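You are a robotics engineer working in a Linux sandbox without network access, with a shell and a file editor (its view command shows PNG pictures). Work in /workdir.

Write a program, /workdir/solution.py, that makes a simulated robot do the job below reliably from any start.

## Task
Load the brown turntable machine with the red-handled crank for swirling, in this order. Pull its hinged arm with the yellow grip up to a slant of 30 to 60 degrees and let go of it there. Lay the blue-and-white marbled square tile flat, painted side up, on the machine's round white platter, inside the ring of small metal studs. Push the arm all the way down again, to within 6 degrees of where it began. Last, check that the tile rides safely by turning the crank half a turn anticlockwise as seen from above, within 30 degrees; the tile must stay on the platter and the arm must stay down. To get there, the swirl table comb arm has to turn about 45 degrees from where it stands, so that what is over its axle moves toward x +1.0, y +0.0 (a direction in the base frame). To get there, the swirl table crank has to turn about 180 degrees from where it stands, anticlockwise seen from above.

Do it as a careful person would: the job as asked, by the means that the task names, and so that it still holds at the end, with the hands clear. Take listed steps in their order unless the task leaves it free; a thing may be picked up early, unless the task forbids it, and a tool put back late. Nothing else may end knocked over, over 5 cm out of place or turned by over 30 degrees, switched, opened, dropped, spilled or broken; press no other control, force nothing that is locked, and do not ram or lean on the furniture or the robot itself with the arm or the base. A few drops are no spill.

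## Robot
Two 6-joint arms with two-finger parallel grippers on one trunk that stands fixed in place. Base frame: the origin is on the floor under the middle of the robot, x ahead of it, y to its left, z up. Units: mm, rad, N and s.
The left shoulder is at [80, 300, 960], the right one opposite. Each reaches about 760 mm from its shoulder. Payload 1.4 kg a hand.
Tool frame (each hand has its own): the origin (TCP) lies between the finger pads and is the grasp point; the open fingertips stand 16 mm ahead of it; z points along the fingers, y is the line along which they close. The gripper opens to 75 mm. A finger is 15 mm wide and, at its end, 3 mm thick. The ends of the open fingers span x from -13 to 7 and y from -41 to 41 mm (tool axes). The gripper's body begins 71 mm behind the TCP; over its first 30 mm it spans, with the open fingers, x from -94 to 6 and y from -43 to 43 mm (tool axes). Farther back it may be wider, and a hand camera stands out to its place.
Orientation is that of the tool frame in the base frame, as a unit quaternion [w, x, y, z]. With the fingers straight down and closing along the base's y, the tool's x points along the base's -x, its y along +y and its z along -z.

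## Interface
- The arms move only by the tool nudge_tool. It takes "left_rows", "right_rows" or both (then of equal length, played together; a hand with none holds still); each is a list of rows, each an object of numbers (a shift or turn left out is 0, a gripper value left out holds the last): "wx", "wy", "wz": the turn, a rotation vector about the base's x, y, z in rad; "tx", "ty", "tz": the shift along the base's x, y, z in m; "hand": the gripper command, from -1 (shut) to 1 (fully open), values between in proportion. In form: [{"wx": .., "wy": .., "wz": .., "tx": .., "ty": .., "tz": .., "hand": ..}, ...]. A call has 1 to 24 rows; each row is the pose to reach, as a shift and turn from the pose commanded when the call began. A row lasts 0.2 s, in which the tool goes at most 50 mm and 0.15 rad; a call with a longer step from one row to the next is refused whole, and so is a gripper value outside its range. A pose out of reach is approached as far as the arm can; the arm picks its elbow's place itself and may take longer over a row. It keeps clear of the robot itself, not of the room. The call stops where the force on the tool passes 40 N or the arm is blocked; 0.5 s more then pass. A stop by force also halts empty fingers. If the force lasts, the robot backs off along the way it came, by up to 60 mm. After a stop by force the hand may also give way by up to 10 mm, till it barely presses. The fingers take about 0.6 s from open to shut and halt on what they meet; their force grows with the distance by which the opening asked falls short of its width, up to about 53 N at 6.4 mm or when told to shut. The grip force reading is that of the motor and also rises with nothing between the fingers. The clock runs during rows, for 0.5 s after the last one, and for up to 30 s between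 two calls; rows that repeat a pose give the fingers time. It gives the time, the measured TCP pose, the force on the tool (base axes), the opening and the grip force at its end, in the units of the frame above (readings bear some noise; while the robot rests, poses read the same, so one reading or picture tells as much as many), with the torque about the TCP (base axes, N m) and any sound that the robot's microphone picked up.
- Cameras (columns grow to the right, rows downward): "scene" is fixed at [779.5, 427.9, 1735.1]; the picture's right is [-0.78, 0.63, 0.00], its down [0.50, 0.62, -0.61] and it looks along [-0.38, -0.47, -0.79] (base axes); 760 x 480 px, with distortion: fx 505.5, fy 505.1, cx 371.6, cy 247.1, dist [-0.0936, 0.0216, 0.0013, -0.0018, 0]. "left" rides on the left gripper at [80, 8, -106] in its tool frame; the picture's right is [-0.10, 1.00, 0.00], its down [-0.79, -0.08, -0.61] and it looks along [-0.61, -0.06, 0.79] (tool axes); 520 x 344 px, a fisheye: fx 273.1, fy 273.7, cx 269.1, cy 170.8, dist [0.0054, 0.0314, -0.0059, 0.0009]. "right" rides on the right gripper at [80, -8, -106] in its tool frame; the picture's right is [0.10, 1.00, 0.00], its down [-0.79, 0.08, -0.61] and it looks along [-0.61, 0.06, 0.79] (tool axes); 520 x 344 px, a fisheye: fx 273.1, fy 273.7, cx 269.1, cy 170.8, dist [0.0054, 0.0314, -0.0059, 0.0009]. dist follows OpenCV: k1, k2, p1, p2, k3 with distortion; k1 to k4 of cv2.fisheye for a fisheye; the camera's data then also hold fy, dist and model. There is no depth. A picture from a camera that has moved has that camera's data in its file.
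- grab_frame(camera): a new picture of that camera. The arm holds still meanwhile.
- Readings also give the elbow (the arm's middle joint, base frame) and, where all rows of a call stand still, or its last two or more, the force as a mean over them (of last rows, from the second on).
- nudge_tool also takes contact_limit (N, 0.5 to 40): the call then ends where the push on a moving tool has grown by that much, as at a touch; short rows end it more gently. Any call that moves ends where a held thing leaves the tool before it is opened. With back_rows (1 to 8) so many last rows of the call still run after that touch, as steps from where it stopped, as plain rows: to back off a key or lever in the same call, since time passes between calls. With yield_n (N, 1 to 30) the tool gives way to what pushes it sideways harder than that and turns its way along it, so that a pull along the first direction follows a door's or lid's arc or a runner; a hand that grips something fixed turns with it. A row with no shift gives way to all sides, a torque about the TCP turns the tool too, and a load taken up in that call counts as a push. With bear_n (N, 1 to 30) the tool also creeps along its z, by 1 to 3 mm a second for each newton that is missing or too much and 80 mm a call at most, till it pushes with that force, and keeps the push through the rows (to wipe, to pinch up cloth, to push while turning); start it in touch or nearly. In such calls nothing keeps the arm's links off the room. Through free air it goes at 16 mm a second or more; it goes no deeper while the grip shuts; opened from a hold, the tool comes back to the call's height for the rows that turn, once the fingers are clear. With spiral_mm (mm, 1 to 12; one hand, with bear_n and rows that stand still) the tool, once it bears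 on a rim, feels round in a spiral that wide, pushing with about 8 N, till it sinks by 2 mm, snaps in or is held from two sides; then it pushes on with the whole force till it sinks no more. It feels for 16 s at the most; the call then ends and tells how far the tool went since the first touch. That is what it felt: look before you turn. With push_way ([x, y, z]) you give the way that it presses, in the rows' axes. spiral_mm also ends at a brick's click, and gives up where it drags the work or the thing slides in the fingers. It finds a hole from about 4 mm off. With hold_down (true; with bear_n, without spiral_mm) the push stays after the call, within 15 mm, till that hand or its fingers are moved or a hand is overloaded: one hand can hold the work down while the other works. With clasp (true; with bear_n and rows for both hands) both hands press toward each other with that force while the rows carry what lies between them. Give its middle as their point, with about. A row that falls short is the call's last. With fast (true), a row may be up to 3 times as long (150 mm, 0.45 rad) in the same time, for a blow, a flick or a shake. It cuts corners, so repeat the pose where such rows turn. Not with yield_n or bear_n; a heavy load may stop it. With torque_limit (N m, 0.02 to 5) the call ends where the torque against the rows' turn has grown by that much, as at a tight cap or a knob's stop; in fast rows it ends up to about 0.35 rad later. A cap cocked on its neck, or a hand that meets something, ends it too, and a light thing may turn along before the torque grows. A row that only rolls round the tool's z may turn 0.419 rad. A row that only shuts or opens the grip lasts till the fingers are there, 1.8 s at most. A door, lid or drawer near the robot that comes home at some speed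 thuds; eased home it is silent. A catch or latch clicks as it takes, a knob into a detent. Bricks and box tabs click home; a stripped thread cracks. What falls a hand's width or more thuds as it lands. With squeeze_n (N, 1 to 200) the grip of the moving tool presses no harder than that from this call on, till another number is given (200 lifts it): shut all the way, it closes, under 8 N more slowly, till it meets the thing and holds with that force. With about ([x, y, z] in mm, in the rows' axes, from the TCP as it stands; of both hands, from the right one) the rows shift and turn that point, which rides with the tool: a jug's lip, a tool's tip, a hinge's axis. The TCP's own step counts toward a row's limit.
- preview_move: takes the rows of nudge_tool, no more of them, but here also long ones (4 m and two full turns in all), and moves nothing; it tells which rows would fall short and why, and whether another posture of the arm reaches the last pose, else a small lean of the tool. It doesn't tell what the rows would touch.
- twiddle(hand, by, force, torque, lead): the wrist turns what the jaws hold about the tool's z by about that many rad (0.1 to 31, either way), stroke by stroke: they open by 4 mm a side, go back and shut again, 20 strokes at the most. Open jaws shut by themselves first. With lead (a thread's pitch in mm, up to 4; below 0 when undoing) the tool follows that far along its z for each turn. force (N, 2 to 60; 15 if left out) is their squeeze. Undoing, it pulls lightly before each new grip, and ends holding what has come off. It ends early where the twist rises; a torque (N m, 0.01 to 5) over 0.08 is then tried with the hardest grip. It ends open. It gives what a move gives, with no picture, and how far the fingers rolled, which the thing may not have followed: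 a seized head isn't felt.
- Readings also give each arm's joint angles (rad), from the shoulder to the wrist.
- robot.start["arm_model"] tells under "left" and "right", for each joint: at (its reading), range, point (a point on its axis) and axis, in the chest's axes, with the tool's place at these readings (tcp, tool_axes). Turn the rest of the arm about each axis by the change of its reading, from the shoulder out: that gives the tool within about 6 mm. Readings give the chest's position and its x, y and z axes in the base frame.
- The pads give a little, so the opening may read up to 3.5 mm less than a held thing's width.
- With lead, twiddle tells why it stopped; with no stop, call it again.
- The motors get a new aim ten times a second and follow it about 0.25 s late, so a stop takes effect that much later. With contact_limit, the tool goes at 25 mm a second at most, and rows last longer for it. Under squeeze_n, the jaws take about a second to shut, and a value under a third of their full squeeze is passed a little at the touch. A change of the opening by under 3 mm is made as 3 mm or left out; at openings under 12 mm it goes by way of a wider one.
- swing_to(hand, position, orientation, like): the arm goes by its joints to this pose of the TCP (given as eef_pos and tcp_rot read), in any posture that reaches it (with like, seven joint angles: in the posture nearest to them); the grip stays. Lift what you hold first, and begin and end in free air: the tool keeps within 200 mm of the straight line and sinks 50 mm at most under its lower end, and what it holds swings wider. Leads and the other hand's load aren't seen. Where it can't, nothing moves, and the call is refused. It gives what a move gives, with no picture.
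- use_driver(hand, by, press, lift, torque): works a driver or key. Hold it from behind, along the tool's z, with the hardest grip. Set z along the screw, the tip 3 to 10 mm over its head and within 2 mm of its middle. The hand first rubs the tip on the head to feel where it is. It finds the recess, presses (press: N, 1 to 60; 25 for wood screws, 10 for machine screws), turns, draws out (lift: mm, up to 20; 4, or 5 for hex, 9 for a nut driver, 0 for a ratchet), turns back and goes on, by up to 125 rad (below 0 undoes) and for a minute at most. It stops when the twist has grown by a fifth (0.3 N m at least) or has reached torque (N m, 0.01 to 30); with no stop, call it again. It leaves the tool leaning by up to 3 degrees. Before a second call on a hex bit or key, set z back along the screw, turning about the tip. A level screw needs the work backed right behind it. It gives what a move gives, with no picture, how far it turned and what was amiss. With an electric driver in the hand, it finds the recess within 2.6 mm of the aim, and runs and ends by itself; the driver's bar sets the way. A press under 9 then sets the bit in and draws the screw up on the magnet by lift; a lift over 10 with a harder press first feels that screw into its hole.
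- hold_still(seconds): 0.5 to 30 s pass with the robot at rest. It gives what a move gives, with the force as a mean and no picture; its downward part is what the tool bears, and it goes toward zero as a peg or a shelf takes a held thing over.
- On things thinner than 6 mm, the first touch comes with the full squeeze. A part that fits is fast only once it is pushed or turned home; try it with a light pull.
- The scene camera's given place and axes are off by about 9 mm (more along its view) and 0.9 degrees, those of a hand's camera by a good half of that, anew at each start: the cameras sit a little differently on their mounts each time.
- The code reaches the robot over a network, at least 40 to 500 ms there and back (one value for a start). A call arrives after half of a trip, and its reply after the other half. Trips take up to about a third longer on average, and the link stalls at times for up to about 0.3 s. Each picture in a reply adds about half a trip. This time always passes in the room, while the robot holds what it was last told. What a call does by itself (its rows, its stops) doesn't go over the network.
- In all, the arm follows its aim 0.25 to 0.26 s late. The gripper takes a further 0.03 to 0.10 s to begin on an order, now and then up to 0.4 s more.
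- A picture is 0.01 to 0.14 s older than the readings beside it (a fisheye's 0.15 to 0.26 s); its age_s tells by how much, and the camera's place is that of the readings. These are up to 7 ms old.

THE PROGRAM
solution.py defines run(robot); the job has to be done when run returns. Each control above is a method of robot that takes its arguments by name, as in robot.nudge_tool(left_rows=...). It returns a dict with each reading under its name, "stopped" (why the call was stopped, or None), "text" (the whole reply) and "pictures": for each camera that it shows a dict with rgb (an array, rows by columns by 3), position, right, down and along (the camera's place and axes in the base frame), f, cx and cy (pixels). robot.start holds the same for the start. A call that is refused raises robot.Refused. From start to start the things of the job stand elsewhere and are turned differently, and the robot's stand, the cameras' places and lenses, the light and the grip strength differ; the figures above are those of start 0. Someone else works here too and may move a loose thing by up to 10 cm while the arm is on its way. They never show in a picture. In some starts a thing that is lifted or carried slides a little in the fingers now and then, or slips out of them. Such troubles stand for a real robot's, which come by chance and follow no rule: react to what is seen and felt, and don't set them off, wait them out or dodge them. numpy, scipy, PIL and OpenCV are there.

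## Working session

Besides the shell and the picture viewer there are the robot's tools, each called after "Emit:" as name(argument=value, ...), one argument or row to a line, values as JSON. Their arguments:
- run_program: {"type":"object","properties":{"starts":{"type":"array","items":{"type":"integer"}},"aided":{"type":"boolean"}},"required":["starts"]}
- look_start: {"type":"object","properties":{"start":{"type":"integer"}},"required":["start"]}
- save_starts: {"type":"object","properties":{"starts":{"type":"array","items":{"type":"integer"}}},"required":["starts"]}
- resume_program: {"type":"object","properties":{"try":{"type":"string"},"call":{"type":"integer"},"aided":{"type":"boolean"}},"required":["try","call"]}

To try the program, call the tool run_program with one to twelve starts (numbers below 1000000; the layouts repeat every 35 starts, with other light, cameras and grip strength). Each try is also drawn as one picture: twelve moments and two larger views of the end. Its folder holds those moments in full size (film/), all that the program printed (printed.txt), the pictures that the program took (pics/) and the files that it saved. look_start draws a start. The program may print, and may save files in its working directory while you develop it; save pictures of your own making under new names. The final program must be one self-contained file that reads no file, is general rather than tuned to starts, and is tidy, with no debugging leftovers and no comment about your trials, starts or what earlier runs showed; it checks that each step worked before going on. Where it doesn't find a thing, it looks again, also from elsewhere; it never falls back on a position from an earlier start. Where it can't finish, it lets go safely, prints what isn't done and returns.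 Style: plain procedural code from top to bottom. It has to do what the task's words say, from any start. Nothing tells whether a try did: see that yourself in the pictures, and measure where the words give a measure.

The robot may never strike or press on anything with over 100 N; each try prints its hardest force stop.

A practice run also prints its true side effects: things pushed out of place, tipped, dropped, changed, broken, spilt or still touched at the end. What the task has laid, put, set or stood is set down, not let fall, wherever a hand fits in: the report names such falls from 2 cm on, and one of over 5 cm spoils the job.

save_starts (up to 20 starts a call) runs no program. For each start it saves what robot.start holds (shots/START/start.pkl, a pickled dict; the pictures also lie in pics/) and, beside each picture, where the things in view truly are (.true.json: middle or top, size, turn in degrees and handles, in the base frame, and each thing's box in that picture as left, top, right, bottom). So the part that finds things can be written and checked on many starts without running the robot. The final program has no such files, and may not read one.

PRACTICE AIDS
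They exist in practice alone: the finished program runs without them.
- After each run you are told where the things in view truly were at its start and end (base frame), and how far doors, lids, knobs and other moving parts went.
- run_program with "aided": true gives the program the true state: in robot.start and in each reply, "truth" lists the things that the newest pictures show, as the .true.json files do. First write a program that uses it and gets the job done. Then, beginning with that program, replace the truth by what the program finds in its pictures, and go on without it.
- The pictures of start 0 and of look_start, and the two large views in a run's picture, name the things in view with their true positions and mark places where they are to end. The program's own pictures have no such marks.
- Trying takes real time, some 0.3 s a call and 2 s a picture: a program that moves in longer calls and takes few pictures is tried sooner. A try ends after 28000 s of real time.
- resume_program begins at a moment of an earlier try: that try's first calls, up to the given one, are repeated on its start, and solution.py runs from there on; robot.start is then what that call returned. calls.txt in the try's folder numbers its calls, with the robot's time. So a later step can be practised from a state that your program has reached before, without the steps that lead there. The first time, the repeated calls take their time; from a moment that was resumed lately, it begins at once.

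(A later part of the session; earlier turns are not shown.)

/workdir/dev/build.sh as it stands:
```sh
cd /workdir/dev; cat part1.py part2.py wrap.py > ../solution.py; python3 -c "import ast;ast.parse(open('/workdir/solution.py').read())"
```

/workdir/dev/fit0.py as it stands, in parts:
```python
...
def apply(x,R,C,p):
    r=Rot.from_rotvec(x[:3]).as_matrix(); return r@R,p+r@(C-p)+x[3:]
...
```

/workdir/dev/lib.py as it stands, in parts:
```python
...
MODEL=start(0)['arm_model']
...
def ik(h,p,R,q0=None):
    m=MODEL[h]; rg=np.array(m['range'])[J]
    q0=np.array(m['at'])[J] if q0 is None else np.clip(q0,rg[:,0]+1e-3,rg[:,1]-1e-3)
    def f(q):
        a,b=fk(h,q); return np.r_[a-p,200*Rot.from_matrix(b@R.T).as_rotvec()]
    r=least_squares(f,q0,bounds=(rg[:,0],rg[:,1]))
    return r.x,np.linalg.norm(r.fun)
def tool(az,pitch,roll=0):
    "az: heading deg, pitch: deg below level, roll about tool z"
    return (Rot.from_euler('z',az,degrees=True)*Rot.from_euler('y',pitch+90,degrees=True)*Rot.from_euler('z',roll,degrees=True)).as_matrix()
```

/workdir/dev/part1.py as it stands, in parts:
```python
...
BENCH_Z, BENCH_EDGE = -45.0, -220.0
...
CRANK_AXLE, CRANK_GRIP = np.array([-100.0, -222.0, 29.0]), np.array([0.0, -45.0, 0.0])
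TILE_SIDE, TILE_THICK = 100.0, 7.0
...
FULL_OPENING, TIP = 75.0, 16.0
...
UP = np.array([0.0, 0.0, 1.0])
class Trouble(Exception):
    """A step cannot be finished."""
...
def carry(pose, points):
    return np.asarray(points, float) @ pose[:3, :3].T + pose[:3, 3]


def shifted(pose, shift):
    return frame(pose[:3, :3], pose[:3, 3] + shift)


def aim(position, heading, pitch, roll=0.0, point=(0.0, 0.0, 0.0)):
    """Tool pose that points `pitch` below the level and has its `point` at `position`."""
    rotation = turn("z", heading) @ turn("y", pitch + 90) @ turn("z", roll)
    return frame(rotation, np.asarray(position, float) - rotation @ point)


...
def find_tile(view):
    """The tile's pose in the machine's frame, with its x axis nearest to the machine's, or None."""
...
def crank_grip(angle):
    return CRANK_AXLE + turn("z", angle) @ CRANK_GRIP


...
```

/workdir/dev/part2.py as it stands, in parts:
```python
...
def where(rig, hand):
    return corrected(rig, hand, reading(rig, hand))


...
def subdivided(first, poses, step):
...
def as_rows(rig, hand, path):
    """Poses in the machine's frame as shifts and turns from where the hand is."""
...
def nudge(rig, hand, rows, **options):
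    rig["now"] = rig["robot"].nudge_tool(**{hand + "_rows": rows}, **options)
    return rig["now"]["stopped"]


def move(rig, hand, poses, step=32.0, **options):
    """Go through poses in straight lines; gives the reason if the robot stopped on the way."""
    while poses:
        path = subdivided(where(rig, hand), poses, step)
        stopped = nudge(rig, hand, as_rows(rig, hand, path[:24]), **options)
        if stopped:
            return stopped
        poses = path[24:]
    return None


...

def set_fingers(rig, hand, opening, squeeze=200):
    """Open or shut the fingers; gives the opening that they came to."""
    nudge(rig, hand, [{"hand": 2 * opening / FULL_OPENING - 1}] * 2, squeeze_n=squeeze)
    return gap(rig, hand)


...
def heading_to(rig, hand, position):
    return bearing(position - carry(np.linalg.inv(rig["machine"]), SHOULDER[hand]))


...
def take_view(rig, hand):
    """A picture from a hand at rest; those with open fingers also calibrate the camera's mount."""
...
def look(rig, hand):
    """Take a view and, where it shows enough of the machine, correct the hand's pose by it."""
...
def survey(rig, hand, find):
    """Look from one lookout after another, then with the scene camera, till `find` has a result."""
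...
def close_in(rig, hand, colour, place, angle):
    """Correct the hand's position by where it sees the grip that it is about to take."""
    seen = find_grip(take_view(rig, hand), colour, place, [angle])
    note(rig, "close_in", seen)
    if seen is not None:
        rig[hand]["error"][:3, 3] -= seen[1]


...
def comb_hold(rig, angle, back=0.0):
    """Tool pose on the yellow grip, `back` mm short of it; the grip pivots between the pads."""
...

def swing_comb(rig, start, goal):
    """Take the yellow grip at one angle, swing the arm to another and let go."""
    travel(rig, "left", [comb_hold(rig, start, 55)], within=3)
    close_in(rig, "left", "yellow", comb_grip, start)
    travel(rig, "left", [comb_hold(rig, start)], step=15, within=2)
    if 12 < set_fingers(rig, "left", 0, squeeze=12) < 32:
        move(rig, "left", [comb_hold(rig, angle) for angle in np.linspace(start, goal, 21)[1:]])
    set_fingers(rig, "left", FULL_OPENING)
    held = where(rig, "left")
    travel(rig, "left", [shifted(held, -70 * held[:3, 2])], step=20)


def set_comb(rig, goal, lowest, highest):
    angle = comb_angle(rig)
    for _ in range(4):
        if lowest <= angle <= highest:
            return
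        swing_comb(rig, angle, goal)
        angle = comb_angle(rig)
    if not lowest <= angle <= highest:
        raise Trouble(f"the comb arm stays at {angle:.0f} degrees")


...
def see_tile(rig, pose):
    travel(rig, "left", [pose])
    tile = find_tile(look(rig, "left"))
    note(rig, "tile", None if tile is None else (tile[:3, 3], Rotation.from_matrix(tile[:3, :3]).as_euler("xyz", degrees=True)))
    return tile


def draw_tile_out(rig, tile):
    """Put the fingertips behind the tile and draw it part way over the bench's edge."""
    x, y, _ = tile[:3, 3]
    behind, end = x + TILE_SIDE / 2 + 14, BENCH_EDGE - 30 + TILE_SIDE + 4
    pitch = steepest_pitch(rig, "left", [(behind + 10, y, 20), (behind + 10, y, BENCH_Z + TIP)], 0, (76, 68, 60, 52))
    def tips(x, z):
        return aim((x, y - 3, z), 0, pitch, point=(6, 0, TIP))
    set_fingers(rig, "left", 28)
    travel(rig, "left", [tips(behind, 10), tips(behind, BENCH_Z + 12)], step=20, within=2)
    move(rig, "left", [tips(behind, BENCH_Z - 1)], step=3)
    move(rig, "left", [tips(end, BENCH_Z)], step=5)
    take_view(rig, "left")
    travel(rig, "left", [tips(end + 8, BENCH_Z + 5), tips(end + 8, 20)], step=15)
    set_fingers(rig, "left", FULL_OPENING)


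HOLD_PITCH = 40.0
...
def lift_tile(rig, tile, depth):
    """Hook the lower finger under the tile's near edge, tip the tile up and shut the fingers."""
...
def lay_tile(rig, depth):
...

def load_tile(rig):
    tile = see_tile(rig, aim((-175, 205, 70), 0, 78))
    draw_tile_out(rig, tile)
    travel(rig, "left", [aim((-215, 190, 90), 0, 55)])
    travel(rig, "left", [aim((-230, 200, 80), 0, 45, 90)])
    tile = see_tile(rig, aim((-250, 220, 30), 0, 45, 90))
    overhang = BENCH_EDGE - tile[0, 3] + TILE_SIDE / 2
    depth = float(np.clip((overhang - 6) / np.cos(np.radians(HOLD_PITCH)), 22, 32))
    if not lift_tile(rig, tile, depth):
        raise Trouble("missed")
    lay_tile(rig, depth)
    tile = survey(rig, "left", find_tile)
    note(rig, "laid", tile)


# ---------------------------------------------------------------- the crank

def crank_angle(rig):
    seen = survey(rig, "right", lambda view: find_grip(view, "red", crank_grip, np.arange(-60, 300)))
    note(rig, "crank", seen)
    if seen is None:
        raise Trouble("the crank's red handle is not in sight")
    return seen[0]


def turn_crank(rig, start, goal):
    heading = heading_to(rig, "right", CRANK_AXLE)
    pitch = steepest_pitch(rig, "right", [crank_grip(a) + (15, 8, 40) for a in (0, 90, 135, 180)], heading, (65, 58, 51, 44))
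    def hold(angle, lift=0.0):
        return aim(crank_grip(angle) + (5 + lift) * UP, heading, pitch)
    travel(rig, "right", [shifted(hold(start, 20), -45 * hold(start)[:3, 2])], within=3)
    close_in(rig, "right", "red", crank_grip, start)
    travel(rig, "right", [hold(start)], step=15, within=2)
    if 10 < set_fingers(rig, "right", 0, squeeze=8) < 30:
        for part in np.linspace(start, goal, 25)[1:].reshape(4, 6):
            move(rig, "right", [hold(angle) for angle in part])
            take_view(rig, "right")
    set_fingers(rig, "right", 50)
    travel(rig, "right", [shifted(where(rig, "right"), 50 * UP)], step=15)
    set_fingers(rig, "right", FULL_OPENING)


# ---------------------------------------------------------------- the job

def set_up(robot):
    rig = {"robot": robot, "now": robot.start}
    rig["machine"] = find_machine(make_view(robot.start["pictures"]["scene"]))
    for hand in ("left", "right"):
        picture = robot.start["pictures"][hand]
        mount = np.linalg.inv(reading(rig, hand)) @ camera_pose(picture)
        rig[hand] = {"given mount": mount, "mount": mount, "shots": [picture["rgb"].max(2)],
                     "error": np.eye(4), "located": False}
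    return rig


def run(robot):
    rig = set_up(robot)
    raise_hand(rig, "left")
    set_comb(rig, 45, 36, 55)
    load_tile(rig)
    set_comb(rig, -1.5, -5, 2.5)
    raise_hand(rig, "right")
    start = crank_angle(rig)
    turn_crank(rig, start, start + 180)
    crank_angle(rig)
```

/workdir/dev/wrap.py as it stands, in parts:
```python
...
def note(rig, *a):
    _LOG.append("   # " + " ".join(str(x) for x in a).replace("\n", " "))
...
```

View /tmp/m1.png

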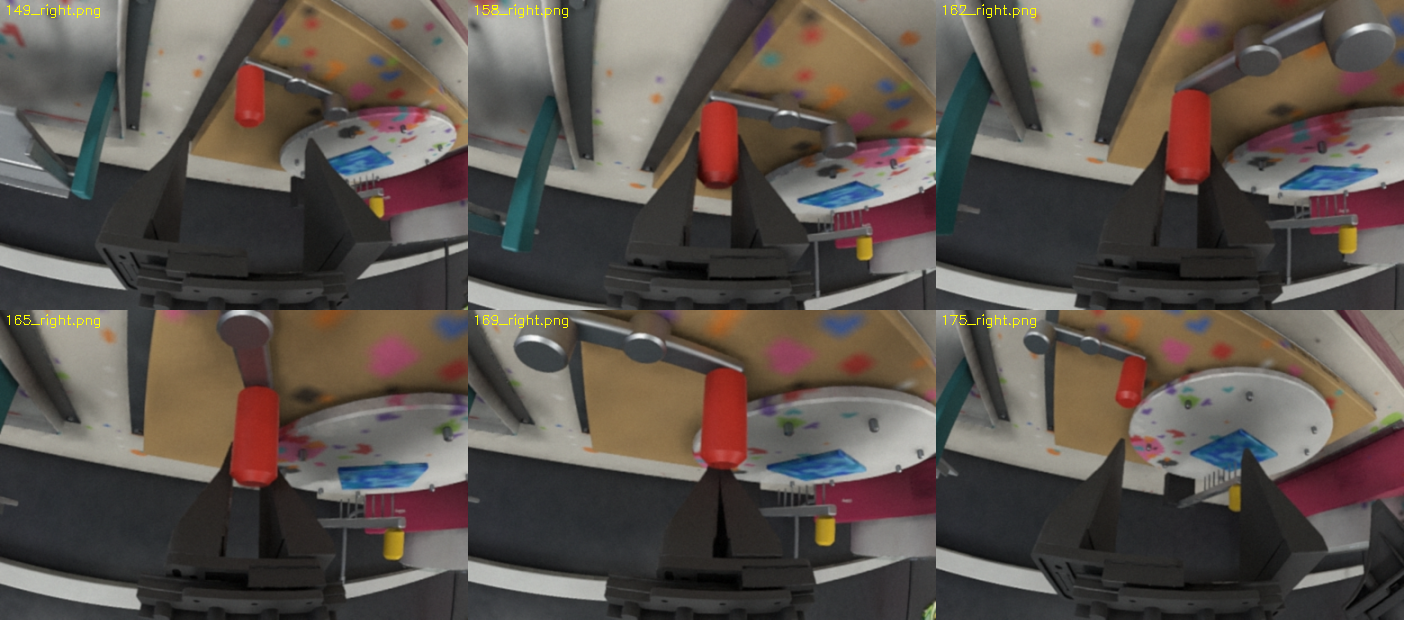

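View /tmp/m2.png

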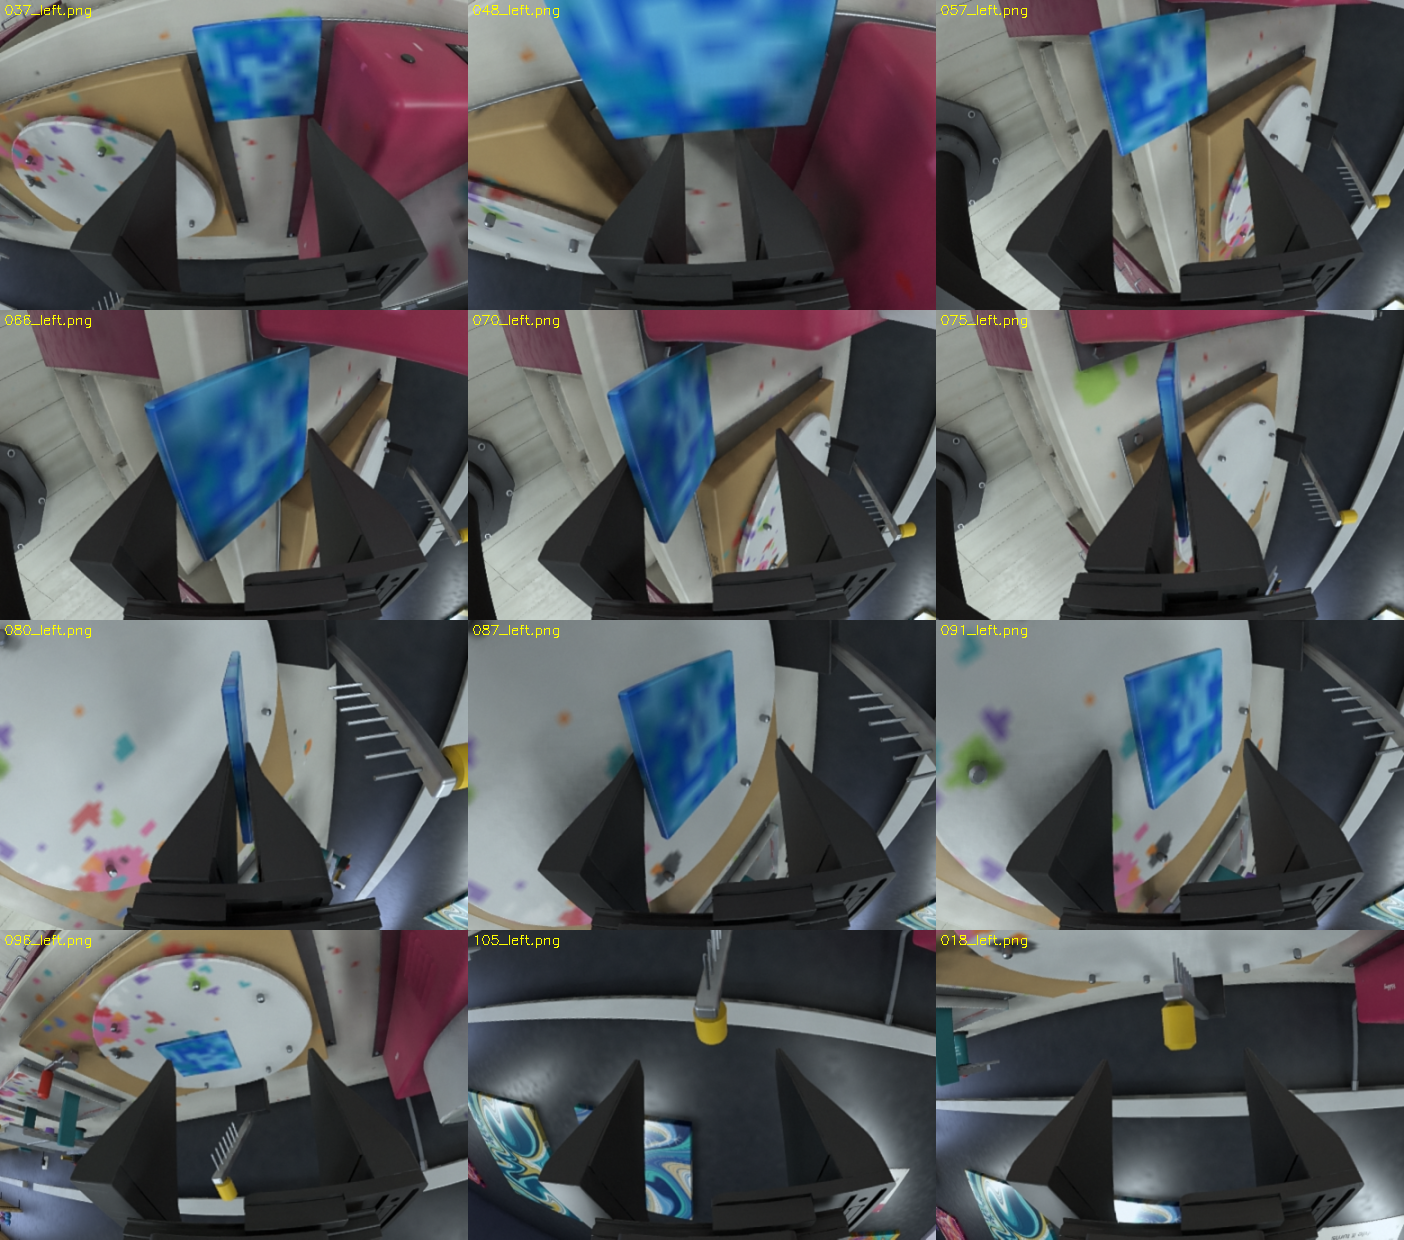

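```bash
cd /workdir/dev && cat > reach2.py <<'E'
from lib import *
m=MODEL['right']; rg=np.array(m['range'])[J]; print(np.degrees(rg).T)
for P in [(560,0),(610,0),(560,150),(610,150)]:
  ax=np.array([P[0]-100,P[1]-222,925+33.])
  h0=np.degrees(np.arctan2(ax[1]+300,ax[0]-80))
  for pitch in (65,58,50,42,35):
    out=[]
    for span in (60,90):
      worst=0;marg=9
      n=180//span
      for k in range(n):
        q=None
        for t in np.linspace(0,1.15,6):
          a=(k+t)*span
          for dz in ((0,35) if t in (0,1.15) else (0,)):
            p=ax+Rot.from_euler('z',a,degrees=True).apply([0,-45,0])+[8,0,dz]
            q,e=ik('right',p,tool(h0+(t-.5)*span,pitch),q)
            worst=max(worst,e); marg=min(marg,(q-rg[:,0]).min(),(rg[:,1]-q).min())
      out.append((round(worst,1),round(np.degrees(marg))))
    print(P,round(h0),pitch,out)
E
python3 reach2.py
```

```text
[[-148.  -88.    2.  -88.    2. -118.]
 [ 173.  118.  175.   88.  178.  118.]]
(560, 0) 12 65 [(np.float64(0.0), 18), (np.float64(0.0), 8)]
(560, 0) 12 58 [(np.float64(0.0), 28), (np.float64(0.0), 15)]
(560, 0) 12 50 [(np.float64(0.0), 38), (np.float64(0.0), 22)]
(560, 0) 12 42 [(np.float64(0.0), 49), (np.float64(0.0), 30)]
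(560, 0) 12 35 [(np.float64(0.0), 46), (np.float64(0.0), 37)]
(610, 0) 10 65 [(np.float64(0.1), 0), (np.float64(26.6), 0)]
(610, 0) 10 58 [(np.float64(0.0), 20), (np.float64(3.1), 0)]
(610, 0) 10 50 [(np.float64(0.0), 33), (np.float64(0.0), 12)]
(610, 0) 10 42 [(np.float64(0.0), 46), (np.float64(0.0), 23)]
(610, 0) 10 35 [(np.float64(0.0), 48), (np.float64(0.0), 32)]
(560, 150) 31 65 [(np.float64(3.3), 0), (np.float64(18.5), 0)]
(560, 150) 31 58 [(np.float64(0.0), 19), (np.float64(6.5), 0)]
(560, 150) 31 50 [(np.float64(0.0), 32), (np.float64(0.0), 7)]
(560, 150) 31 42 [(np.float64(0.0), 44), (np.float64(0.0), 18)]
(560, 150) 31 35 [(np.float64(0.0), 46), (np.float64(0.0), 26)]
(610, 150) 28 65 [(np.float64(27.3), 3), (np.float64(38.6), 0)]
(610, 150) 28 58 [(np.float64(12.8), 6), (np.float64(29.4), 0)]
(610, 150) 28 50 [(np.float64(0.0), 22), (np.float64(19.0), 6)]
(610, 150) 28 42 [(np.float64(0.0), 38), (np.float64(8.8), 7)]
(610, 150) 28 35 [(np.float64(0.0), 47), (np.float64(0.0), 10)]
```

```bash
cd /workdir/dev && cp part2.py part2_v1.py && python3 - <<'E'
s=open('part2.py').read()
a=s.index('def move(rig'); b=s.index('def set_fingers')
s=s[:a]+'''def move(rig, hand, poses, step=32.0, within=np.inf):
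    """Go through poses in straight lines and close up on the last one to `within` mm.

    Gives the reason if the robot stopped on the way.
    """
    goal, pushes = poses[-1], 3
    while poses:
        path = subdivided(where(rig, hand), poses, step)
        stopped = nudge(rig, hand, as_rows(rig, hand, path[:24]))
        if stopped:
            return stopped
        poses = path[24:]
        if not poses and pushes and distance(where(rig, hand), goal) > within:
            poses, pushes = [goal], pushes - 1
    return None


def travel(rig, hand, poses, step=32.0, within=np.inf):
    """Move through free air."""
    stopped = move(rig, hand, poses, step, within)
    if stopped:
        raise Trouble(f"the {hand} hand was stopped on its way ({stopped})")
    if distance(where(rig, hand), poses[-1]) > 30:
        raise Trouble(f"the {hand} hand cannot reach where it has to go")


def let_go(rig, hand, back):
    """Open the fingers and draw them back along themselves."""
    set_fingers(rig, hand, FULL_OPENING)
    pose = where(rig, hand)
    travel(rig, hand, [shifted(pose, -back * pose[:3, 2])], step=20)


'''+s[b:]
a=s.index('def swing_comb'); b=s.index('def set_comb')
s=s[:a]+'''def swing_comb(rig, start, goal):
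    """Take the yellow grip at one angle, swing the arm to another and let go."""
    travel(rig, "left", [comb_hold(rig, start, 55)])
    close_in(rig, "left", "yellow", comb_grip, start)
    travel(rig, "left", [comb_hold(rig, start)], step=15, within=3.5)
    if 12 < set_fingers(rig, "left", 0, squeeze=15) < 32:
        move(rig, "left", [comb_hold(rig, angle) for angle in np.linspace(start, goal, 21)[1:]], within=6)
    let_go(rig, "left", 70)


'''+s[b:]
s=s.replace('''    move(rig, "left", [tips(end, BENCH_Z)], step=5)
    take_view(rig, "left")
    travel(rig, "left", [tips(end + 8, BENCH_Z + 5), tips(end + 8, 20)], step=15)
''','''    move(rig, "left", [tips(end + 6, BENCH_Z)], step=5, within=5)
    take_view(rig, "left")
    pose = where(rig, "left")
    travel(rig, "left", [shifted(pose, (14, 0, 4)), shifted(pose, (14, 0, 65))], step=15)
''')
a=s.index('def load_tile'); b=s.index('# ---------------------------------------------------------------- the crank')
s=s[:a]+'''def overhang(tile):
    return BENCH_EDGE - carry(tile, (-TILE_SIDE / 2, 0, 0))[0]


def load_tile(rig):
    for _ in range(4):
        tile = see_tile(rig, aim((-175, 205, 70), 0, 78))
        if overhang(tile) > 20:
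            break
        draw_tile_out(rig, tile)
    travel(rig, "left", [aim((-215, 190, 90), 0, 55), aim((-230, 200, 80), 0, 45, 90)])
    tile = see_tile(rig, aim((-250, 220, 30), 0, 45, 90))
    depth = float(np.clip((overhang(tile) - 5) / np.cos(np.radians(HOLD_PITCH)), 20, 34))
    if not lift_tile(rig, tile, depth):
        raise Trouble("missed")
    lay_tile(rig, depth - 7)
    note(rig, "laid", find_tile(look(rig, "left"))[:3, 3])
    note(rig, "laid", survey(rig, "left", find_tile)[:3, 3])


'''+s[b:]
a=s.index('def turn_crank'); b=s.index('# ---------------------------------------------------------------- the job')
s=s[:a]+'''def turn_crank(rig, start, goal):
    """One stroke, in which the hand turns with the handle so that it stays fast between the pads."""
    heading = heading_to(rig, "right", CRANK_AXLE) - (start + goal) / 2

    def hold(angle, back=0.0):
        return aim(crank_grip(angle) + 5 * UP, heading + angle, 50, point=(-7, 0, back))

    travel(rig, "right", [shifted(hold(start, 55), 15 * UP)])
    close_in(rig, "right", "red", crank_grip, start)
    travel(rig, "right", [hold(start)], step=15, within=3.5)
    if 12 < set_fingers(rig, "right", 0, squeeze=30) < 32:
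        move(rig, "right", [hold(angle) for angle in np.linspace(start, goal, 13)[1:]], within=6)
        take_view(rig, "right")
    let_go(rig, "right", 70)


def swirl(rig):
    """Turn the crank half a turn, in strokes that the wrist can follow."""
    angle = crank_angle(rig)
    goal = angle + 180
    for _ in range(7):
        if abs(goal - angle) < 10:
            break
        turn_crank(rig, angle, angle + (goal - angle) / np.ceil(abs(goal - angle) / 68))
        angle = crank_angle(rig)
    if abs(goal - angle) > 25:
        raise Trouble(f"the crank stays {abs(goal - angle):.0f} degrees from the half turn")


'''+s[b:]
s=s.replace('''    start = crank_angle(rig)
    turn_crank(rig, start, start + 180)
    crank_angle(rig)
''','''    swirl(rig)
''').replace("set_comb(rig, -1.5, -5, 2.5)","set_comb(rig, -3, -5, 2)")
open('part2.py','w').write(s)
s=open('part1.py').read()
s=s.replace('''def aim(position''','''def distance(first, second):
    return np.linalg.norm(first[:3, 3] - second[:3, 3])


def aim(position''')
open('part1.py','w').write(s)
E
sh build.sh
cat > brief.py <<'E'
import sys,re,glob
# brief.py run [regex] : condensed logs
for d in sorted(glob.glob('/workdir/runs/%s_*'%sys.argv[1])):
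    print('==',d); last=None
    for l in open(d+'/log.txt'):
        l=l.rstrip().replace('array','').replace('np.float64','')
        if len(sys.argv)>2:
            if re.search(sys.argv[2],l): print(l[:230])
            continue
        if ' pic ' in l:
            t=l.split('TRUE')[-1]
            if t!=last: print(l[:4],t)
            last=t
        elif l.startswith('   # look'):
            p=l.split()
            if int(p[3])<40 or float(p[4])<.5: print(l[:40])
        elif l.startswith('   #') : print(l[:140])
        elif re.match(r'\s*\d+ ',l):
            if 'stopped' in l or 'reach' in l: print(l[:260])
        else: print(l)
E
```

```text
(no output)
```

Emit:
run_program(
  starts=[2,6,12,17],
  aided=true,
)

```text
start 2: the program ran to its end; ended at 61 s after 39 calls; force stops 0; side effects: marbled tile tipped; marbled tile on the floor; marbled tile was dropped, not set down; ceramic tile was let fall 87 cm into its place; picture: runs/006_start2/film.png
truly, at the start (base frame, mm): swirl table comb arm middle [616.0, 150.0, 982.0], turned to -0.0 degrees (shut 0.0, open 95.0); ceramic tile middle [429.0, 370.0, 887.0], turned -180.0 degrees; swirl table platter top top [560.0, 150.0, 925.0], turned -90.0 degrees; swirl table crank middle [460.0, -81.0, 935.0], turned to 0.0 degrees (shut 0.0, open 360.0); spin art machine power switch middle [358.0, 530.0, 943.0], turned to -0.0 degrees (shut 0.0, open 50.0); swirl table platter middle [560.0, 150.0, 919.0], turned to 0.0 degrees (shut 0.0, open 360.0); tilt table deck middle [568.0, -400.0, 1008.0], turned to 0.0 degrees (shut 0.0, open 28.0); spin art machine speed dial middle [359.0, 650.0, 948.0], turned to 0.0 degrees (shut 0.0, open 120.0)
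truly, at the end (base frame, mm): swirl table comb arm middle [655.0, 150.0, 1066.0], turned to 44.3 degrees (shut 0.0, open 95.0); ceramic tile middle [311.0, 386.0, 3.0], turned -24.0 degrees; swirl table platter top top [560.0, 150.0, 925.0], turned -90.0 degrees; swirl table crank middle [460.0, -81.0, 935.0], turned to 0.0 degrees (shut 0.0, open 360.0); spin art machine power switch middle [358.0, 530.0, 943.0], turned to -0.0 degrees (shut 0.0, open 50.0); swirl table platter middle [560.0, 150.0, 919.0], turned to 0.0 degrees (shut 0.0, open 360.0); spin art machine speed dial middle [359.0, 650.0, 948.0], turned to 0.0 degrees (shut 0.0, open 120.0); tilt table deck middle [568.0, -400.0, 1008.0], turned to 0.0 degrees (shut 0.0, open 28.0); spin art machine platter middle [600.0, 650.0, 1033.0], turned to 0.0 degrees (shut 0.0, open 360.0); spin art machine lid middle [594.0, 649.0, 1076.0], turned to -0.0 degrees (shut 0.0, open 100.0)
truly, parts that move: swirl table comb arm turns from 0 (shut) to 95 (open) degrees: -0 at the start, -0 to 44.3 on the way, 44.3 at the end; swirl table crank turns from 0 (shut) to 360 (open) degrees: 0 at the start, 0 to 0 on the way, 0 at the end; spin art machine power switch turns from 0 (shut) to 50 (open) degrees: -0 at the start, -0 to -0 on the way, -0 at the end; swirl table platter turns from 0 (shut) to 360 (open) degrees: 0 at the start, 0 to 0 on the way, 0 at the end; tilt table deck turns from 0 (shut) to 28 (open) degrees: 0 at the start, 0 to 0 on the way, 0 at the end; spin art machine speed dial turns from 0 (shut) to 120 (open) degrees: 0 at the start, 0 to 0 on the way, 0 at the end; spin art machine lid turns from 0 (shut) to 100 (open) degrees: -0 at the start, -0 to -0 on the way, -0 at the end; spin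 art machine platter turns from 0 (shut) to 360 (open) degrees: 0 at the start, 0 to 0 on the way, 0 at the end
EXC Trouble('the left hand cannot reach where it has to go')

start 6: the program ran to its end; ended at 49 s after 39 calls; force stops 0; side effects: none; picture: runs/006_start6/film.png
truly, at the start (base frame, mm): swirl table comb arm middle [666.0, 0.0, 982.0], turned to -0.0 degrees (shut 0.0, open 95.0); ceramic tile middle [482.0, 220.0, 887.0], turned -180.0 degrees; swirl table platter top top [610.0, 0.0, 925.0], turned -90.0 degrees; swirl table crank middle [510.0, -231.0, 935.0], turned to 0.0 degrees (shut 0.0, open 360.0); spin art machine speed dial middle [409.0, 500.0, 948.0], turned to 0.0 degrees (shut 0.0, open 120.0); tilt table deck middle [618.0, -550.0, 1008.0], turned to 0.0 degrees (shut 0.0, open 28.0); spin art machine platter middle [650.0, 500.0, 1033.0], turned to 0.0 degrees (shut 0.0, open 360.0); swirl table platter middle [610.0, 0.0, 919.0], turned to 0.0 degrees (shut 0.0, open 360.0); spin art machine lid middle [644.0, 499.0, 1076.0], turned to -0.0 degrees (shut 0.0, open 100.0)
truly, at the end (base frame, mm): swirl table comb arm middle [705.0, 0.0, 1066.0], turned to 44.2 degrees (shut 0.0, open 95.0); ceramic tile middle [409.0, 221.0, 886.0], turned -180.0 degrees; swirl table platter top top [610.0, 0.0, 925.0], turned -90.0 degrees; swirl table crank middle [510.0, -231.0, 935.0], turned to 0.0 degrees (shut 0.0, open 360.0); swirl table platter middle [610.0, 0.0, 919.0], turned to 0.0 degrees (shut 0.0, open 360.0); spin art machine platter middle [650.0, 500.0, 1033.0], turned to 0.0 degrees (shut 0.0, open 360.0); spin art machine lid middle [644.0, 499.0, 1076.0], turned to -0.0 degrees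 (shut 0.0, open 100.0); tilt table deck middle [618.0, -550.0, 1008.0], turned to 0.0 degrees (shut 0.0, open 28.0)
truly, parts that move: swirl table comb arm turns from 0 (shut) to 95 (open) degrees: -0 at the start, -0 to 44.2 on the way, 44.2 at the end; swirl table crank turns from 0 (shut) to 360 (open) degrees: 0 at the start, 0 to 0 on the way, 0 at the end; spin art machine speed dial turns from 0 (shut) to 120 (open) degrees: 0 at the start, 0 to 0 on the way, 0 at the end; tilt table deck turns from 0 (shut) to 28 (open) degrees: 0 at the start, 0 to 0 on the way, 0 at the end; spin art machine platter turns from 0 (shut) to 360 (open) degrees: 0 at the start, 0 to 0 on the way, 0 at the end; swirl table platter turns from 0 (shut) to 360 (open) degrees: 0 at the start, 0 to 0 on the way, 0 at the end; spin art machine lid turns from 0 (shut) to 100 (open) degrees: -0 at the start, -0 to -0 on the way, -0 at the end; spin art machine power switch turns from 0 (shut) to 50 (open) degrees: -0 at the start, -0 to -0 on the way, -0 at the end
EXC Trouble('the left hand cannot reach where it has to go')

start 12: the program ran to its end; ended at 59 s after 39 calls; force stops 0; side effects: marbled tile tipped; marbled tile on the floor; marbled tile was dropped, not set down; ceramic tile was let fall 87 cm into its place; picture: runs/006_start12/film.png
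truly, at the start (base frame, mm): swirl table comb arm middle [616.0, 0.0, 982.0], turned to -0.0 degrees (shut 0.0, open 95.0); ceramic tile middle [430.0, 220.0, 887.0], turned -180.0 degrees; swirl table platter top top [560.0, 0.0, 925.0], turned -90.0 degrees; swirl table crank middle [460.0, -231.0, 935.0], turned to 0.0 degrees (shut 0.0, open 360.0); spin art machine speed dial middle [359.0, 500.0, 948.0], turned to 0.0 degrees (shut 0.0, open 120.0); spin art machine lid middle [594.0, 499.0, 1076.0], turned to -0.0 degrees (shut 0.0, open 100.0); spin art machine platter middle [600.0, 500.0, 1033.0], turned to 0.0 degrees (shut 0.0, open 360.0); tilt table deck middle [568.0, -550.0, 1008.0], turned to 0.0 degrees (shut 0.0, open 28.0); swirl table platter middle [560.0, 0.0, 919.0], turned to 0.0 degrees (shut 0.0, open 360.0)
truly, at the end (base frame, mm): swirl table comb arm middle [653.0, 0.0, 1064.0], turned to 42.7 degrees (shut 0.0, open 95.0); ceramic tile middle [263.0, 228.0, 3.0], turned 2.0 degrees; swirl table platter top top [560.0, 0.0, 925.0], turned -90.0 degrees; swirl table crank middle [460.0, -231.0, 935.0], turned to 0.0 degrees (shut 0.0, open 360.0); swirl table platter middle [560.0, 0.0, 919.0], turned to 0.0 degrees (shut 0.0, open 360.0); spin art machine platter middle [600.0, 500.0, 1033.0], turned to 0.0 degrees (shut 0.0, open 360.0); spin art machine lid middle [594.0, 499.0, 1076.0], turned to -0.0 degrees (shut 0.0, open 100.0); tilt table deck middle [568.0, -550.0, 1008.0], turned to 0.0 degrees (shut 0.0, open 28.0)
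truly, parts that move: swirl table comb arm turns from 0 (shut) to 95 (open) degrees: -0 at the start, -0 to 42.7 on the way, 42.7 at the end; swirl table crank turns from 0 (shut) to 360 (open) degrees: 0 at the start, 0 to 0 on the way, 0 at the end; spin art machine speed dial turns from 0 (shut) to 120 (open) degrees: 0 at the start, 0 to 0 on the way, 0 at the end; spin art machine lid turns from 0 (shut) to 100 (open) degrees: -0 at the start, -0 to -0 on the way, -0 at the end; spin art machine platter turns from 0 (shut) to 360 (open) degrees: 0 at the start, 0 to 0 on the way, 0 at the end; tilt table deck turns from 0 (shut) to 28 (open) degrees: 0 at the start, 0 to 0 on the way, 0 at the end; swirl table platter turns from 0 (shut) to 360 (open) degrees: 0 at the start, 0 to 0 on the way, 0 at the end; spin art machine power switch turns from 0 (shut) to 50 (open) degrees: -0 at the start, -0 to -0 on the way, -0 at the end
EXC Trouble('the left hand cannot reach where it has to go')

start 17: the program ran to its end; ended at 48 s after 40 calls; force stops 0; side effects: none; picture: runs/006_start17/film.png
truly, at the start (base frame, mm): swirl table comb arm middle [666.0, 50.0, 982.0], turned to -0.0 degrees (shut 0.0, open 95.0); ceramic tile middle [427.0, 270.0, 887.0], turned -88.0 degrees; swirl table platter top top [610.0, 50.0, 925.0], turned -90.0 degrees; swirl table crank middle [510.0, -181.0, 935.0], turned to 0.0 degrees (shut 0.0, open 360.0); spin art machine power switch middle [408.0, 430.0, 943.0], turned to -0.0 degrees (shut 0.0, open 50.0); spin art machine speed dial middle [409.0, 550.0, 948.0], turned to 0.0 degrees (shut 0.0, open 120.0); tilt table deck middle [618.0, -500.0, 1008.0], turned to 0.0 degrees (shut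 0.0, open 28.0); swirl table platter middle [610.0, 50.0, 919.0], turned to 0.0 degrees (shut 0.0, open 360.0)
truly, at the end (base frame, mm): swirl table comb arm middle [705.0, 50.0, 1066.0], turned to 44.0 degrees (shut 0.0, open 95.0); ceramic tile middle [408.0, 273.0, 886.0], turned -90.0 degrees; swirl table platter top top [610.0, 50.0, 925.0], turned -90.0 degrees; swirl table crank middle [510.0, -181.0, 935.0], turned to 0.0 degrees (shut 0.0, open 360.0); swirl table platter middle [610.0, 50.0, 919.0], turned to 0.0 degrees (shut 0.0, open 360.0); spin art machine platter middle [650.0, 550.0, 1033.0], turned to 0.0 degrees (shut 0.0, open 360.0); spin art machine lid middle [644.0, 549.0, 1076.0], turned to -0.0 degrees (shut 0.0, open 100.0); tilt table deck middle [618.0, -500.0, 1008.0], turned to 0.0 degrees (shut 0.0, open 28.0)
truly, parts that move: swirl table comb arm turns from 0 (shut) to 95 (open) degrees: -0 at the start, -0 to 44 on the way, 44 at the end; swirl table crank turns from 0 (shut) to 360 (open) degrees: 0 at the start, 0 to 0 on the way, 0 at the end; spin art machine power switch turns from 0 (shut) to 50 (open) degrees: -0 at the start, -0 to -0 on the way, -0 at the end; spin art machine speed dial turns from 0 (shut) to 120 (open) degrees: 0 at the start, 0 to 0 on the way, 0 at the end; tilt table deck turns from 0 (shut) to 28 (open) degrees: 0 at the start, 0 to 0 on the way, 0 at the end; swirl table platter turns from 0 (shut) to 360 (open) degrees: 0 at the start, 0 to 0 on the way, 0 at the end; spin art machine platter turns from 0 (shut) to 360 (open) degrees: 0 at the start, 0 to 0 on the way, 0 at the end; spin art machine lid turns from 0 (shut) to 100 (open) degrees: -0 at the start, -0 to -0 on the way, -0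 at the end
EXC Trouble('the left hand cannot reach where it has to go')
```

```bash
cd /workdir && for s in 2 6 12 17; do echo == $s; sed -n '/see_tile/,$p' runs/006_start$s/log.txt | grep -v '^  File\|^    [a-z_~^]' | sed 's/array//g' | cut -c1-250; done
```

```text
== 2
 25  38.7 l move/travel/see_tile/load_tile               n 5 d[-21.8  89.6 -69.5] -> [-175.   204.    69.2] F[-3.1 -0.3 -2.3] gap 74.9 0N  
 27 pic left TRUE tile (([-131.,  220.,  -38.]), -180.0, 0) comb 44.3 crank 0.0
   # look left 99 0.79 rot [-0.8  1.7  2.3] pos [-14.6   3.4  10.5] mount [  75.3    6.1 -109.7]
   # tile (([-131.4,  220.5,  -37.4]), ([-0.5,  0.8, -0. ]))
 29  42.4 l set_fingers/draw_tile_out/load_tile          n 2 d[0 0 0] -> [-175.2  201.2   73.1] F[-4.  -1.8 -2.6] gap 27.7 0N  
 30  45.2 l move/travel/draw_tile_out/load_tile          n10 d[109.4  18.1 -89.1] -> [-64.5 217.9  -9.6] F[ 2.4 -1.2  2.3] gap 27.7 0N  
 31  46.2 l move/travel/draw_tile_out/load_tile          n 1 d[-1.  -0.4 -6.4] -> [-65.7 217.7 -16.7] F[ 0.5 -0.6  1.2] gap 27.7 0N  
 32  48.0 l move/draw_tile_out/load_tile                 n 5 d[  0.2  -0.2 -12.3] -> [-64.9 217.5 -24.4] F[2.1 0.5 5.1] gap 27.7 0N  
 33  51.7 l move/draw_tile_out/load_tile                 n15 d[-73.2  -1.2  -3.6] -> [-105.3  218.4  -23.1] F[ 7.3 -0.4  3.4] gap 27.7 0N  
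 34  53.9 l move/draw_tile_out/load_tile                 n 7 d[-32.8  -1.4  -4.9] -> [-120.1  218.9  -24. ] F[10.8  0.   4.9] gap 27.7 0N  
 35  55.5 l move/draw_tile_out/load_tile                 n 4 d[-18.   -1.7  -4. ] -> [-127.6  219.2  -25. ] F[5.2 0.2 5.4] gap 27.7 0N  
 36  56.9 l move/draw_tile_out/load_tile                 n 3 d[-10.5  -1.9  -3. ] -> [-129.1  218.9  -25.4] F[ 4.7 -0.3  6.6] gap 27.7 0N  
 38 pic left TRUE tile (([-178.,  218.,  -38.]), 180.0, 0) comb 44.3 crank 0.0
 39  60.6 l move/travel/draw_tile_out/load_tile          n 6 d[14.   0.2 65. ] -> [-186.2  210.8   15.7] F[-0.9 -1.  -0.1] gap 27.7 0N  
Traceback (most recent call last):
<run_path>.Trouble: the left hand cannot reach where it has to go

== 6
 25  33.4 l move/travel/see_tile/load_tile               n 5 d[-21.2  86.7 -64.3] -> [-171.3  202.5   73.2] F[-2.4  0.4  1. ] gap 75.0 0N  
 27 pic left TRUE tile (([-128.,  220.,  -38.]), -180.0, 0) comb 44.2 crank 0.0
   # look left 117 0.82 rot [ 1.1 -3.1 -0.3] pos [ -9.  -11.6  -8.6] mount [  76.6    4.4 -100.5]
   # tile (([-129. ,  220.3,  -37.3]), ([-1. ,  1. , -0.1]))
 30  36.0 l set_fingers/draw_tile_out/load_tile          n 2 d[0 0 0] -> [-172.6  204.6   67.1] F[ 0.5 -0.2  1.1] gap 28.4 0N  
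 31  38.4 l move/travel/draw_tile_out/load_tile          n 9 d[107.   13.7 -83. ] -> [-65.  217.6 -12.3] F[ 5.7 -1.3  2.2] gap 28.4 0N  
 32  39.1 l move/travel/draw_tile_out/load_tile          n 1 d[-0.5 -0.3 -3.6] -> [-65.7 216.9 -16. ] F[-5.2  0.6 -0.6] gap 28.4 0N  
 33  40.7 l move/draw_tile_out/load_tile                 n 5 d[  0.2   0.4 -12.9] -> [-65.6 216.8 -26.6] F[-1.   0.6  2.5] gap 28.4 0N  
 34  44.3 l move/draw_tile_out/load_tile                 n15 d[-74.9  -0.2  -1.3] -> [-122.6  219.3  -27.4] F[ 7.3 -0.5  2.8] gap 28.4 0N  
 35  45.6 l move/draw_tile_out/load_tile                 n 4 d[-17.8  -2.2  -0.5] -> [-132.3  218.1  -27.3] F[8.2 0.  2.4] gap 28.4 0N  
 36  46.6 l move/draw_tile_out/load_tile                 n 2 d[-8.2 -0.9 -0.6] -> [-138.3  218.   -27.2] F[2.3 1.4 1.3] gap 28.4 0N  
 38 pic left TRUE tile (([-189.,  220.,  -38.]), -179.0, 2) comb 44.2 crank 0.0
 39  49.5 l move/travel/draw_tile_out/load_tile          n 6 d[14.   0.1 65. ] -> [-155.2  220.1   19.6] F[-1.  -1.  -1.9] gap 28.4 0N  
Traceback (most recent call last):
<run_path>.Trouble: the left hand cannot reach where it has to go

== 12
 25  38.6 l move/travel/see_tile/load_tile               n 5 d[-23.4  89.9 -69.1] -> [-171.2  205.3   73.5] F[ 2.6 -1.8  1.9] gap 74.9 0N  
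 27 pic left TRUE tile (([-130.,  220.,  -38.]), -180.0, 0) comb 42.7 crank 0.0
   # look left 120 0.84 rot [-2.   0.3  3.6] pos [-13.6 -11.    0. ] mount [  84.4    3.9 -109.6]
   # tile (([-130.8,  220.4,  -37.3]), ([-1. ,  0.9, -0.2]))
 29  41.8 l set_fingers/draw_tile_out/load_tile          n 2 d[0 0 0] -> [-173.   204.5   73.8] F[-1.1 -0.7  0.8] gap 28.5 0N  
 30  44.3 l move/travel/draw_tile_out/load_tile          n 9 d[107.9  14.9 -89.8] -> [-65.8 217.8 -11.5] F[ 0.3 -0.5  0.8] gap 28.5 0N  
 31  45.2 l move/travel/draw_tile_out/load_tile          n 1 d[ 0.9 -0.3 -4.5] -> [-65.5 217.8 -16.8] F[ 0.2 -1.7  1.3] gap 28.5 0N  
 32  46.9 l move/draw_tile_out/load_tile                 n 5 d[  0.6  -0.3 -12.2] -> [-64.4 217.3 -24.5] F[ 3.7 -0.4  5.1] gap 28.5 0N  
 33  50.6 l move/draw_tile_out/load_tile                 n15 d[-73.6  -1.2  -3.5] -> [-105.7  215.4  -24.8] F[ 6.7 -1.1  2.8] gap 28.5 0N  
 34  52.8 l move/draw_tile_out/load_tile                 n 7 d[-32.3   1.5  -3.2] -> [-125.3  215.1  -25.2] F[ 7.1 -1.   3.5] gap 28.5 0N  
 35  54.1 l move/draw_tile_out/load_tile                 n 3 d[-12.7   2.1  -2.8] -> [-129.6  215.1  -25.2] F[8.2 0.9 9. ] gap 28.5 0N  
 36  55.2 l move/draw_tile_out/load_tile                 n 2 d[-8.4  2.2 -2.8] -> [-133.   215.5  -25.8] F[4.8 0.  5.9] gap 28.5 0N  
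 38 pic left TRUE tile (([-181.,  219.,  -38.]), -180.0, 0) comb 42.7 crank 0.0
 39  58.9 l move/travel/draw_tile_out/load_tile          n 6 d[14.   0.3 65. ] -> [-179.3  226.5   14.6] F[-2.6  0.4 -2.4] gap 28.5 0N  
Traceback (most recent call last):
<run_path>.Trouble: the left hand cannot reach where it has to go

== 17
 24  32.4 l move/travel/see_tile/load_tile               n 5 d[-20.3  82.5 -66.7] -> [-173.1  205.1   71.7] F[-1.2 -0.4  0.4] gap 75.0 0N  
 26 pic left TRUE tile (([-183.,  220.,  -38.]), -88.0, 5) comb 44.0 crank 0.0
   # look left 94 0.75 rot [ 0.4 -3.5 -2. ] pos [-6.  18.2 -5.7] mount [  76.7    9.3 -107.4]
   # tile (([-185.9,  220.5,  -35.7]), ([-0.7, -3.9,  1.9]))
 28  34.9 l set_fingers/draw_tile_out/load_tile          n 2 d[0 0 0] -> [-172.4  206.7   66.7] F[-1.4 -0.7  0.4] gap 28.3 0N  
 29  36.9 l move/travel/draw_tile_out/load_tile          n 7 d[ 52.6  10.  -82.7] -> [-118.   215.6  -12.1] F[1.4 0.8 1.1] gap 28.3 0N  
 30  37.6 l move/travel/draw_tile_out/load_tile          n 1 d[-2.   1.9 -3.9] -> [-121.   218.   -20.3] F[ 1.3 -1.2  0.9] gap 28.3 0N  
 31  38.4 l move/travel/draw_tile_out/load_tile          n 1 d[ 1.  -0.6  4.3] -> [-121.   217.7  -20.2] F[ 0.3 -1.2  0. ] gap 28.3 0N  
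 32  39.2 l move/travel/draw_tile_out/load_tile          n 1 d[ 1.  -0.3  4.2] -> [-121.3  217.8  -20.1] F[ 1.  -0.2 -1.6] gap 28.3 0N  
 33  40.3 l move/draw_tile_out/load_tile                 n 3 d[ 1.3 -0.4 -8.9] -> [-118.9  218.   -23.7] F[-1.2 -1.1  0.7] gap 28.3 0N  
 34  41.7 l move/draw_tile_out/load_tile                 n 4 d[-19.2  -0.2  -4.3] -> [-123.8  217.4  -24.3] F[6.6 0.2 2.6] gap 28.1 0N  
 35  42.9 l move/draw_tile_out/load_tile                 n 3 d[-14.3   0.3  -3.7] -> [-129.1  216.7  -24.4] F[7.  0.5 2.4] gap 28.3 0N  
 36  43.8 l move/draw_tile_out/load_tile                 n 2 d[-9.   0.9 -3.6] -> [-131.3  217.6  -24.2] F[ 9.2 -1.   2.4] gap 28.1 0N  
 37  44.8 l move/draw_tile_out/load_tile                 n 2 d[-6.8 -0.  -3.8] -> [-134.6  217.1  -24.3] F[5.  0.4 4.9] gap 28.1 0N  
 39 pic left TRUE tile (([-184.,  220.,  -38.]), -88.0, 5) comb 44.0 crank 0.0
 40  47.7 l move/travel/draw_tile_out/load_tile          n 6 d[14.  -0.2 65. ] -> [-155.6  219.    23.6] F[-4.3  0.4 -2.5] gap 28.3 0N  
Traceback (most recent call last):
<run_path>.Trouble: the left hand cannot reach where it has to go
```

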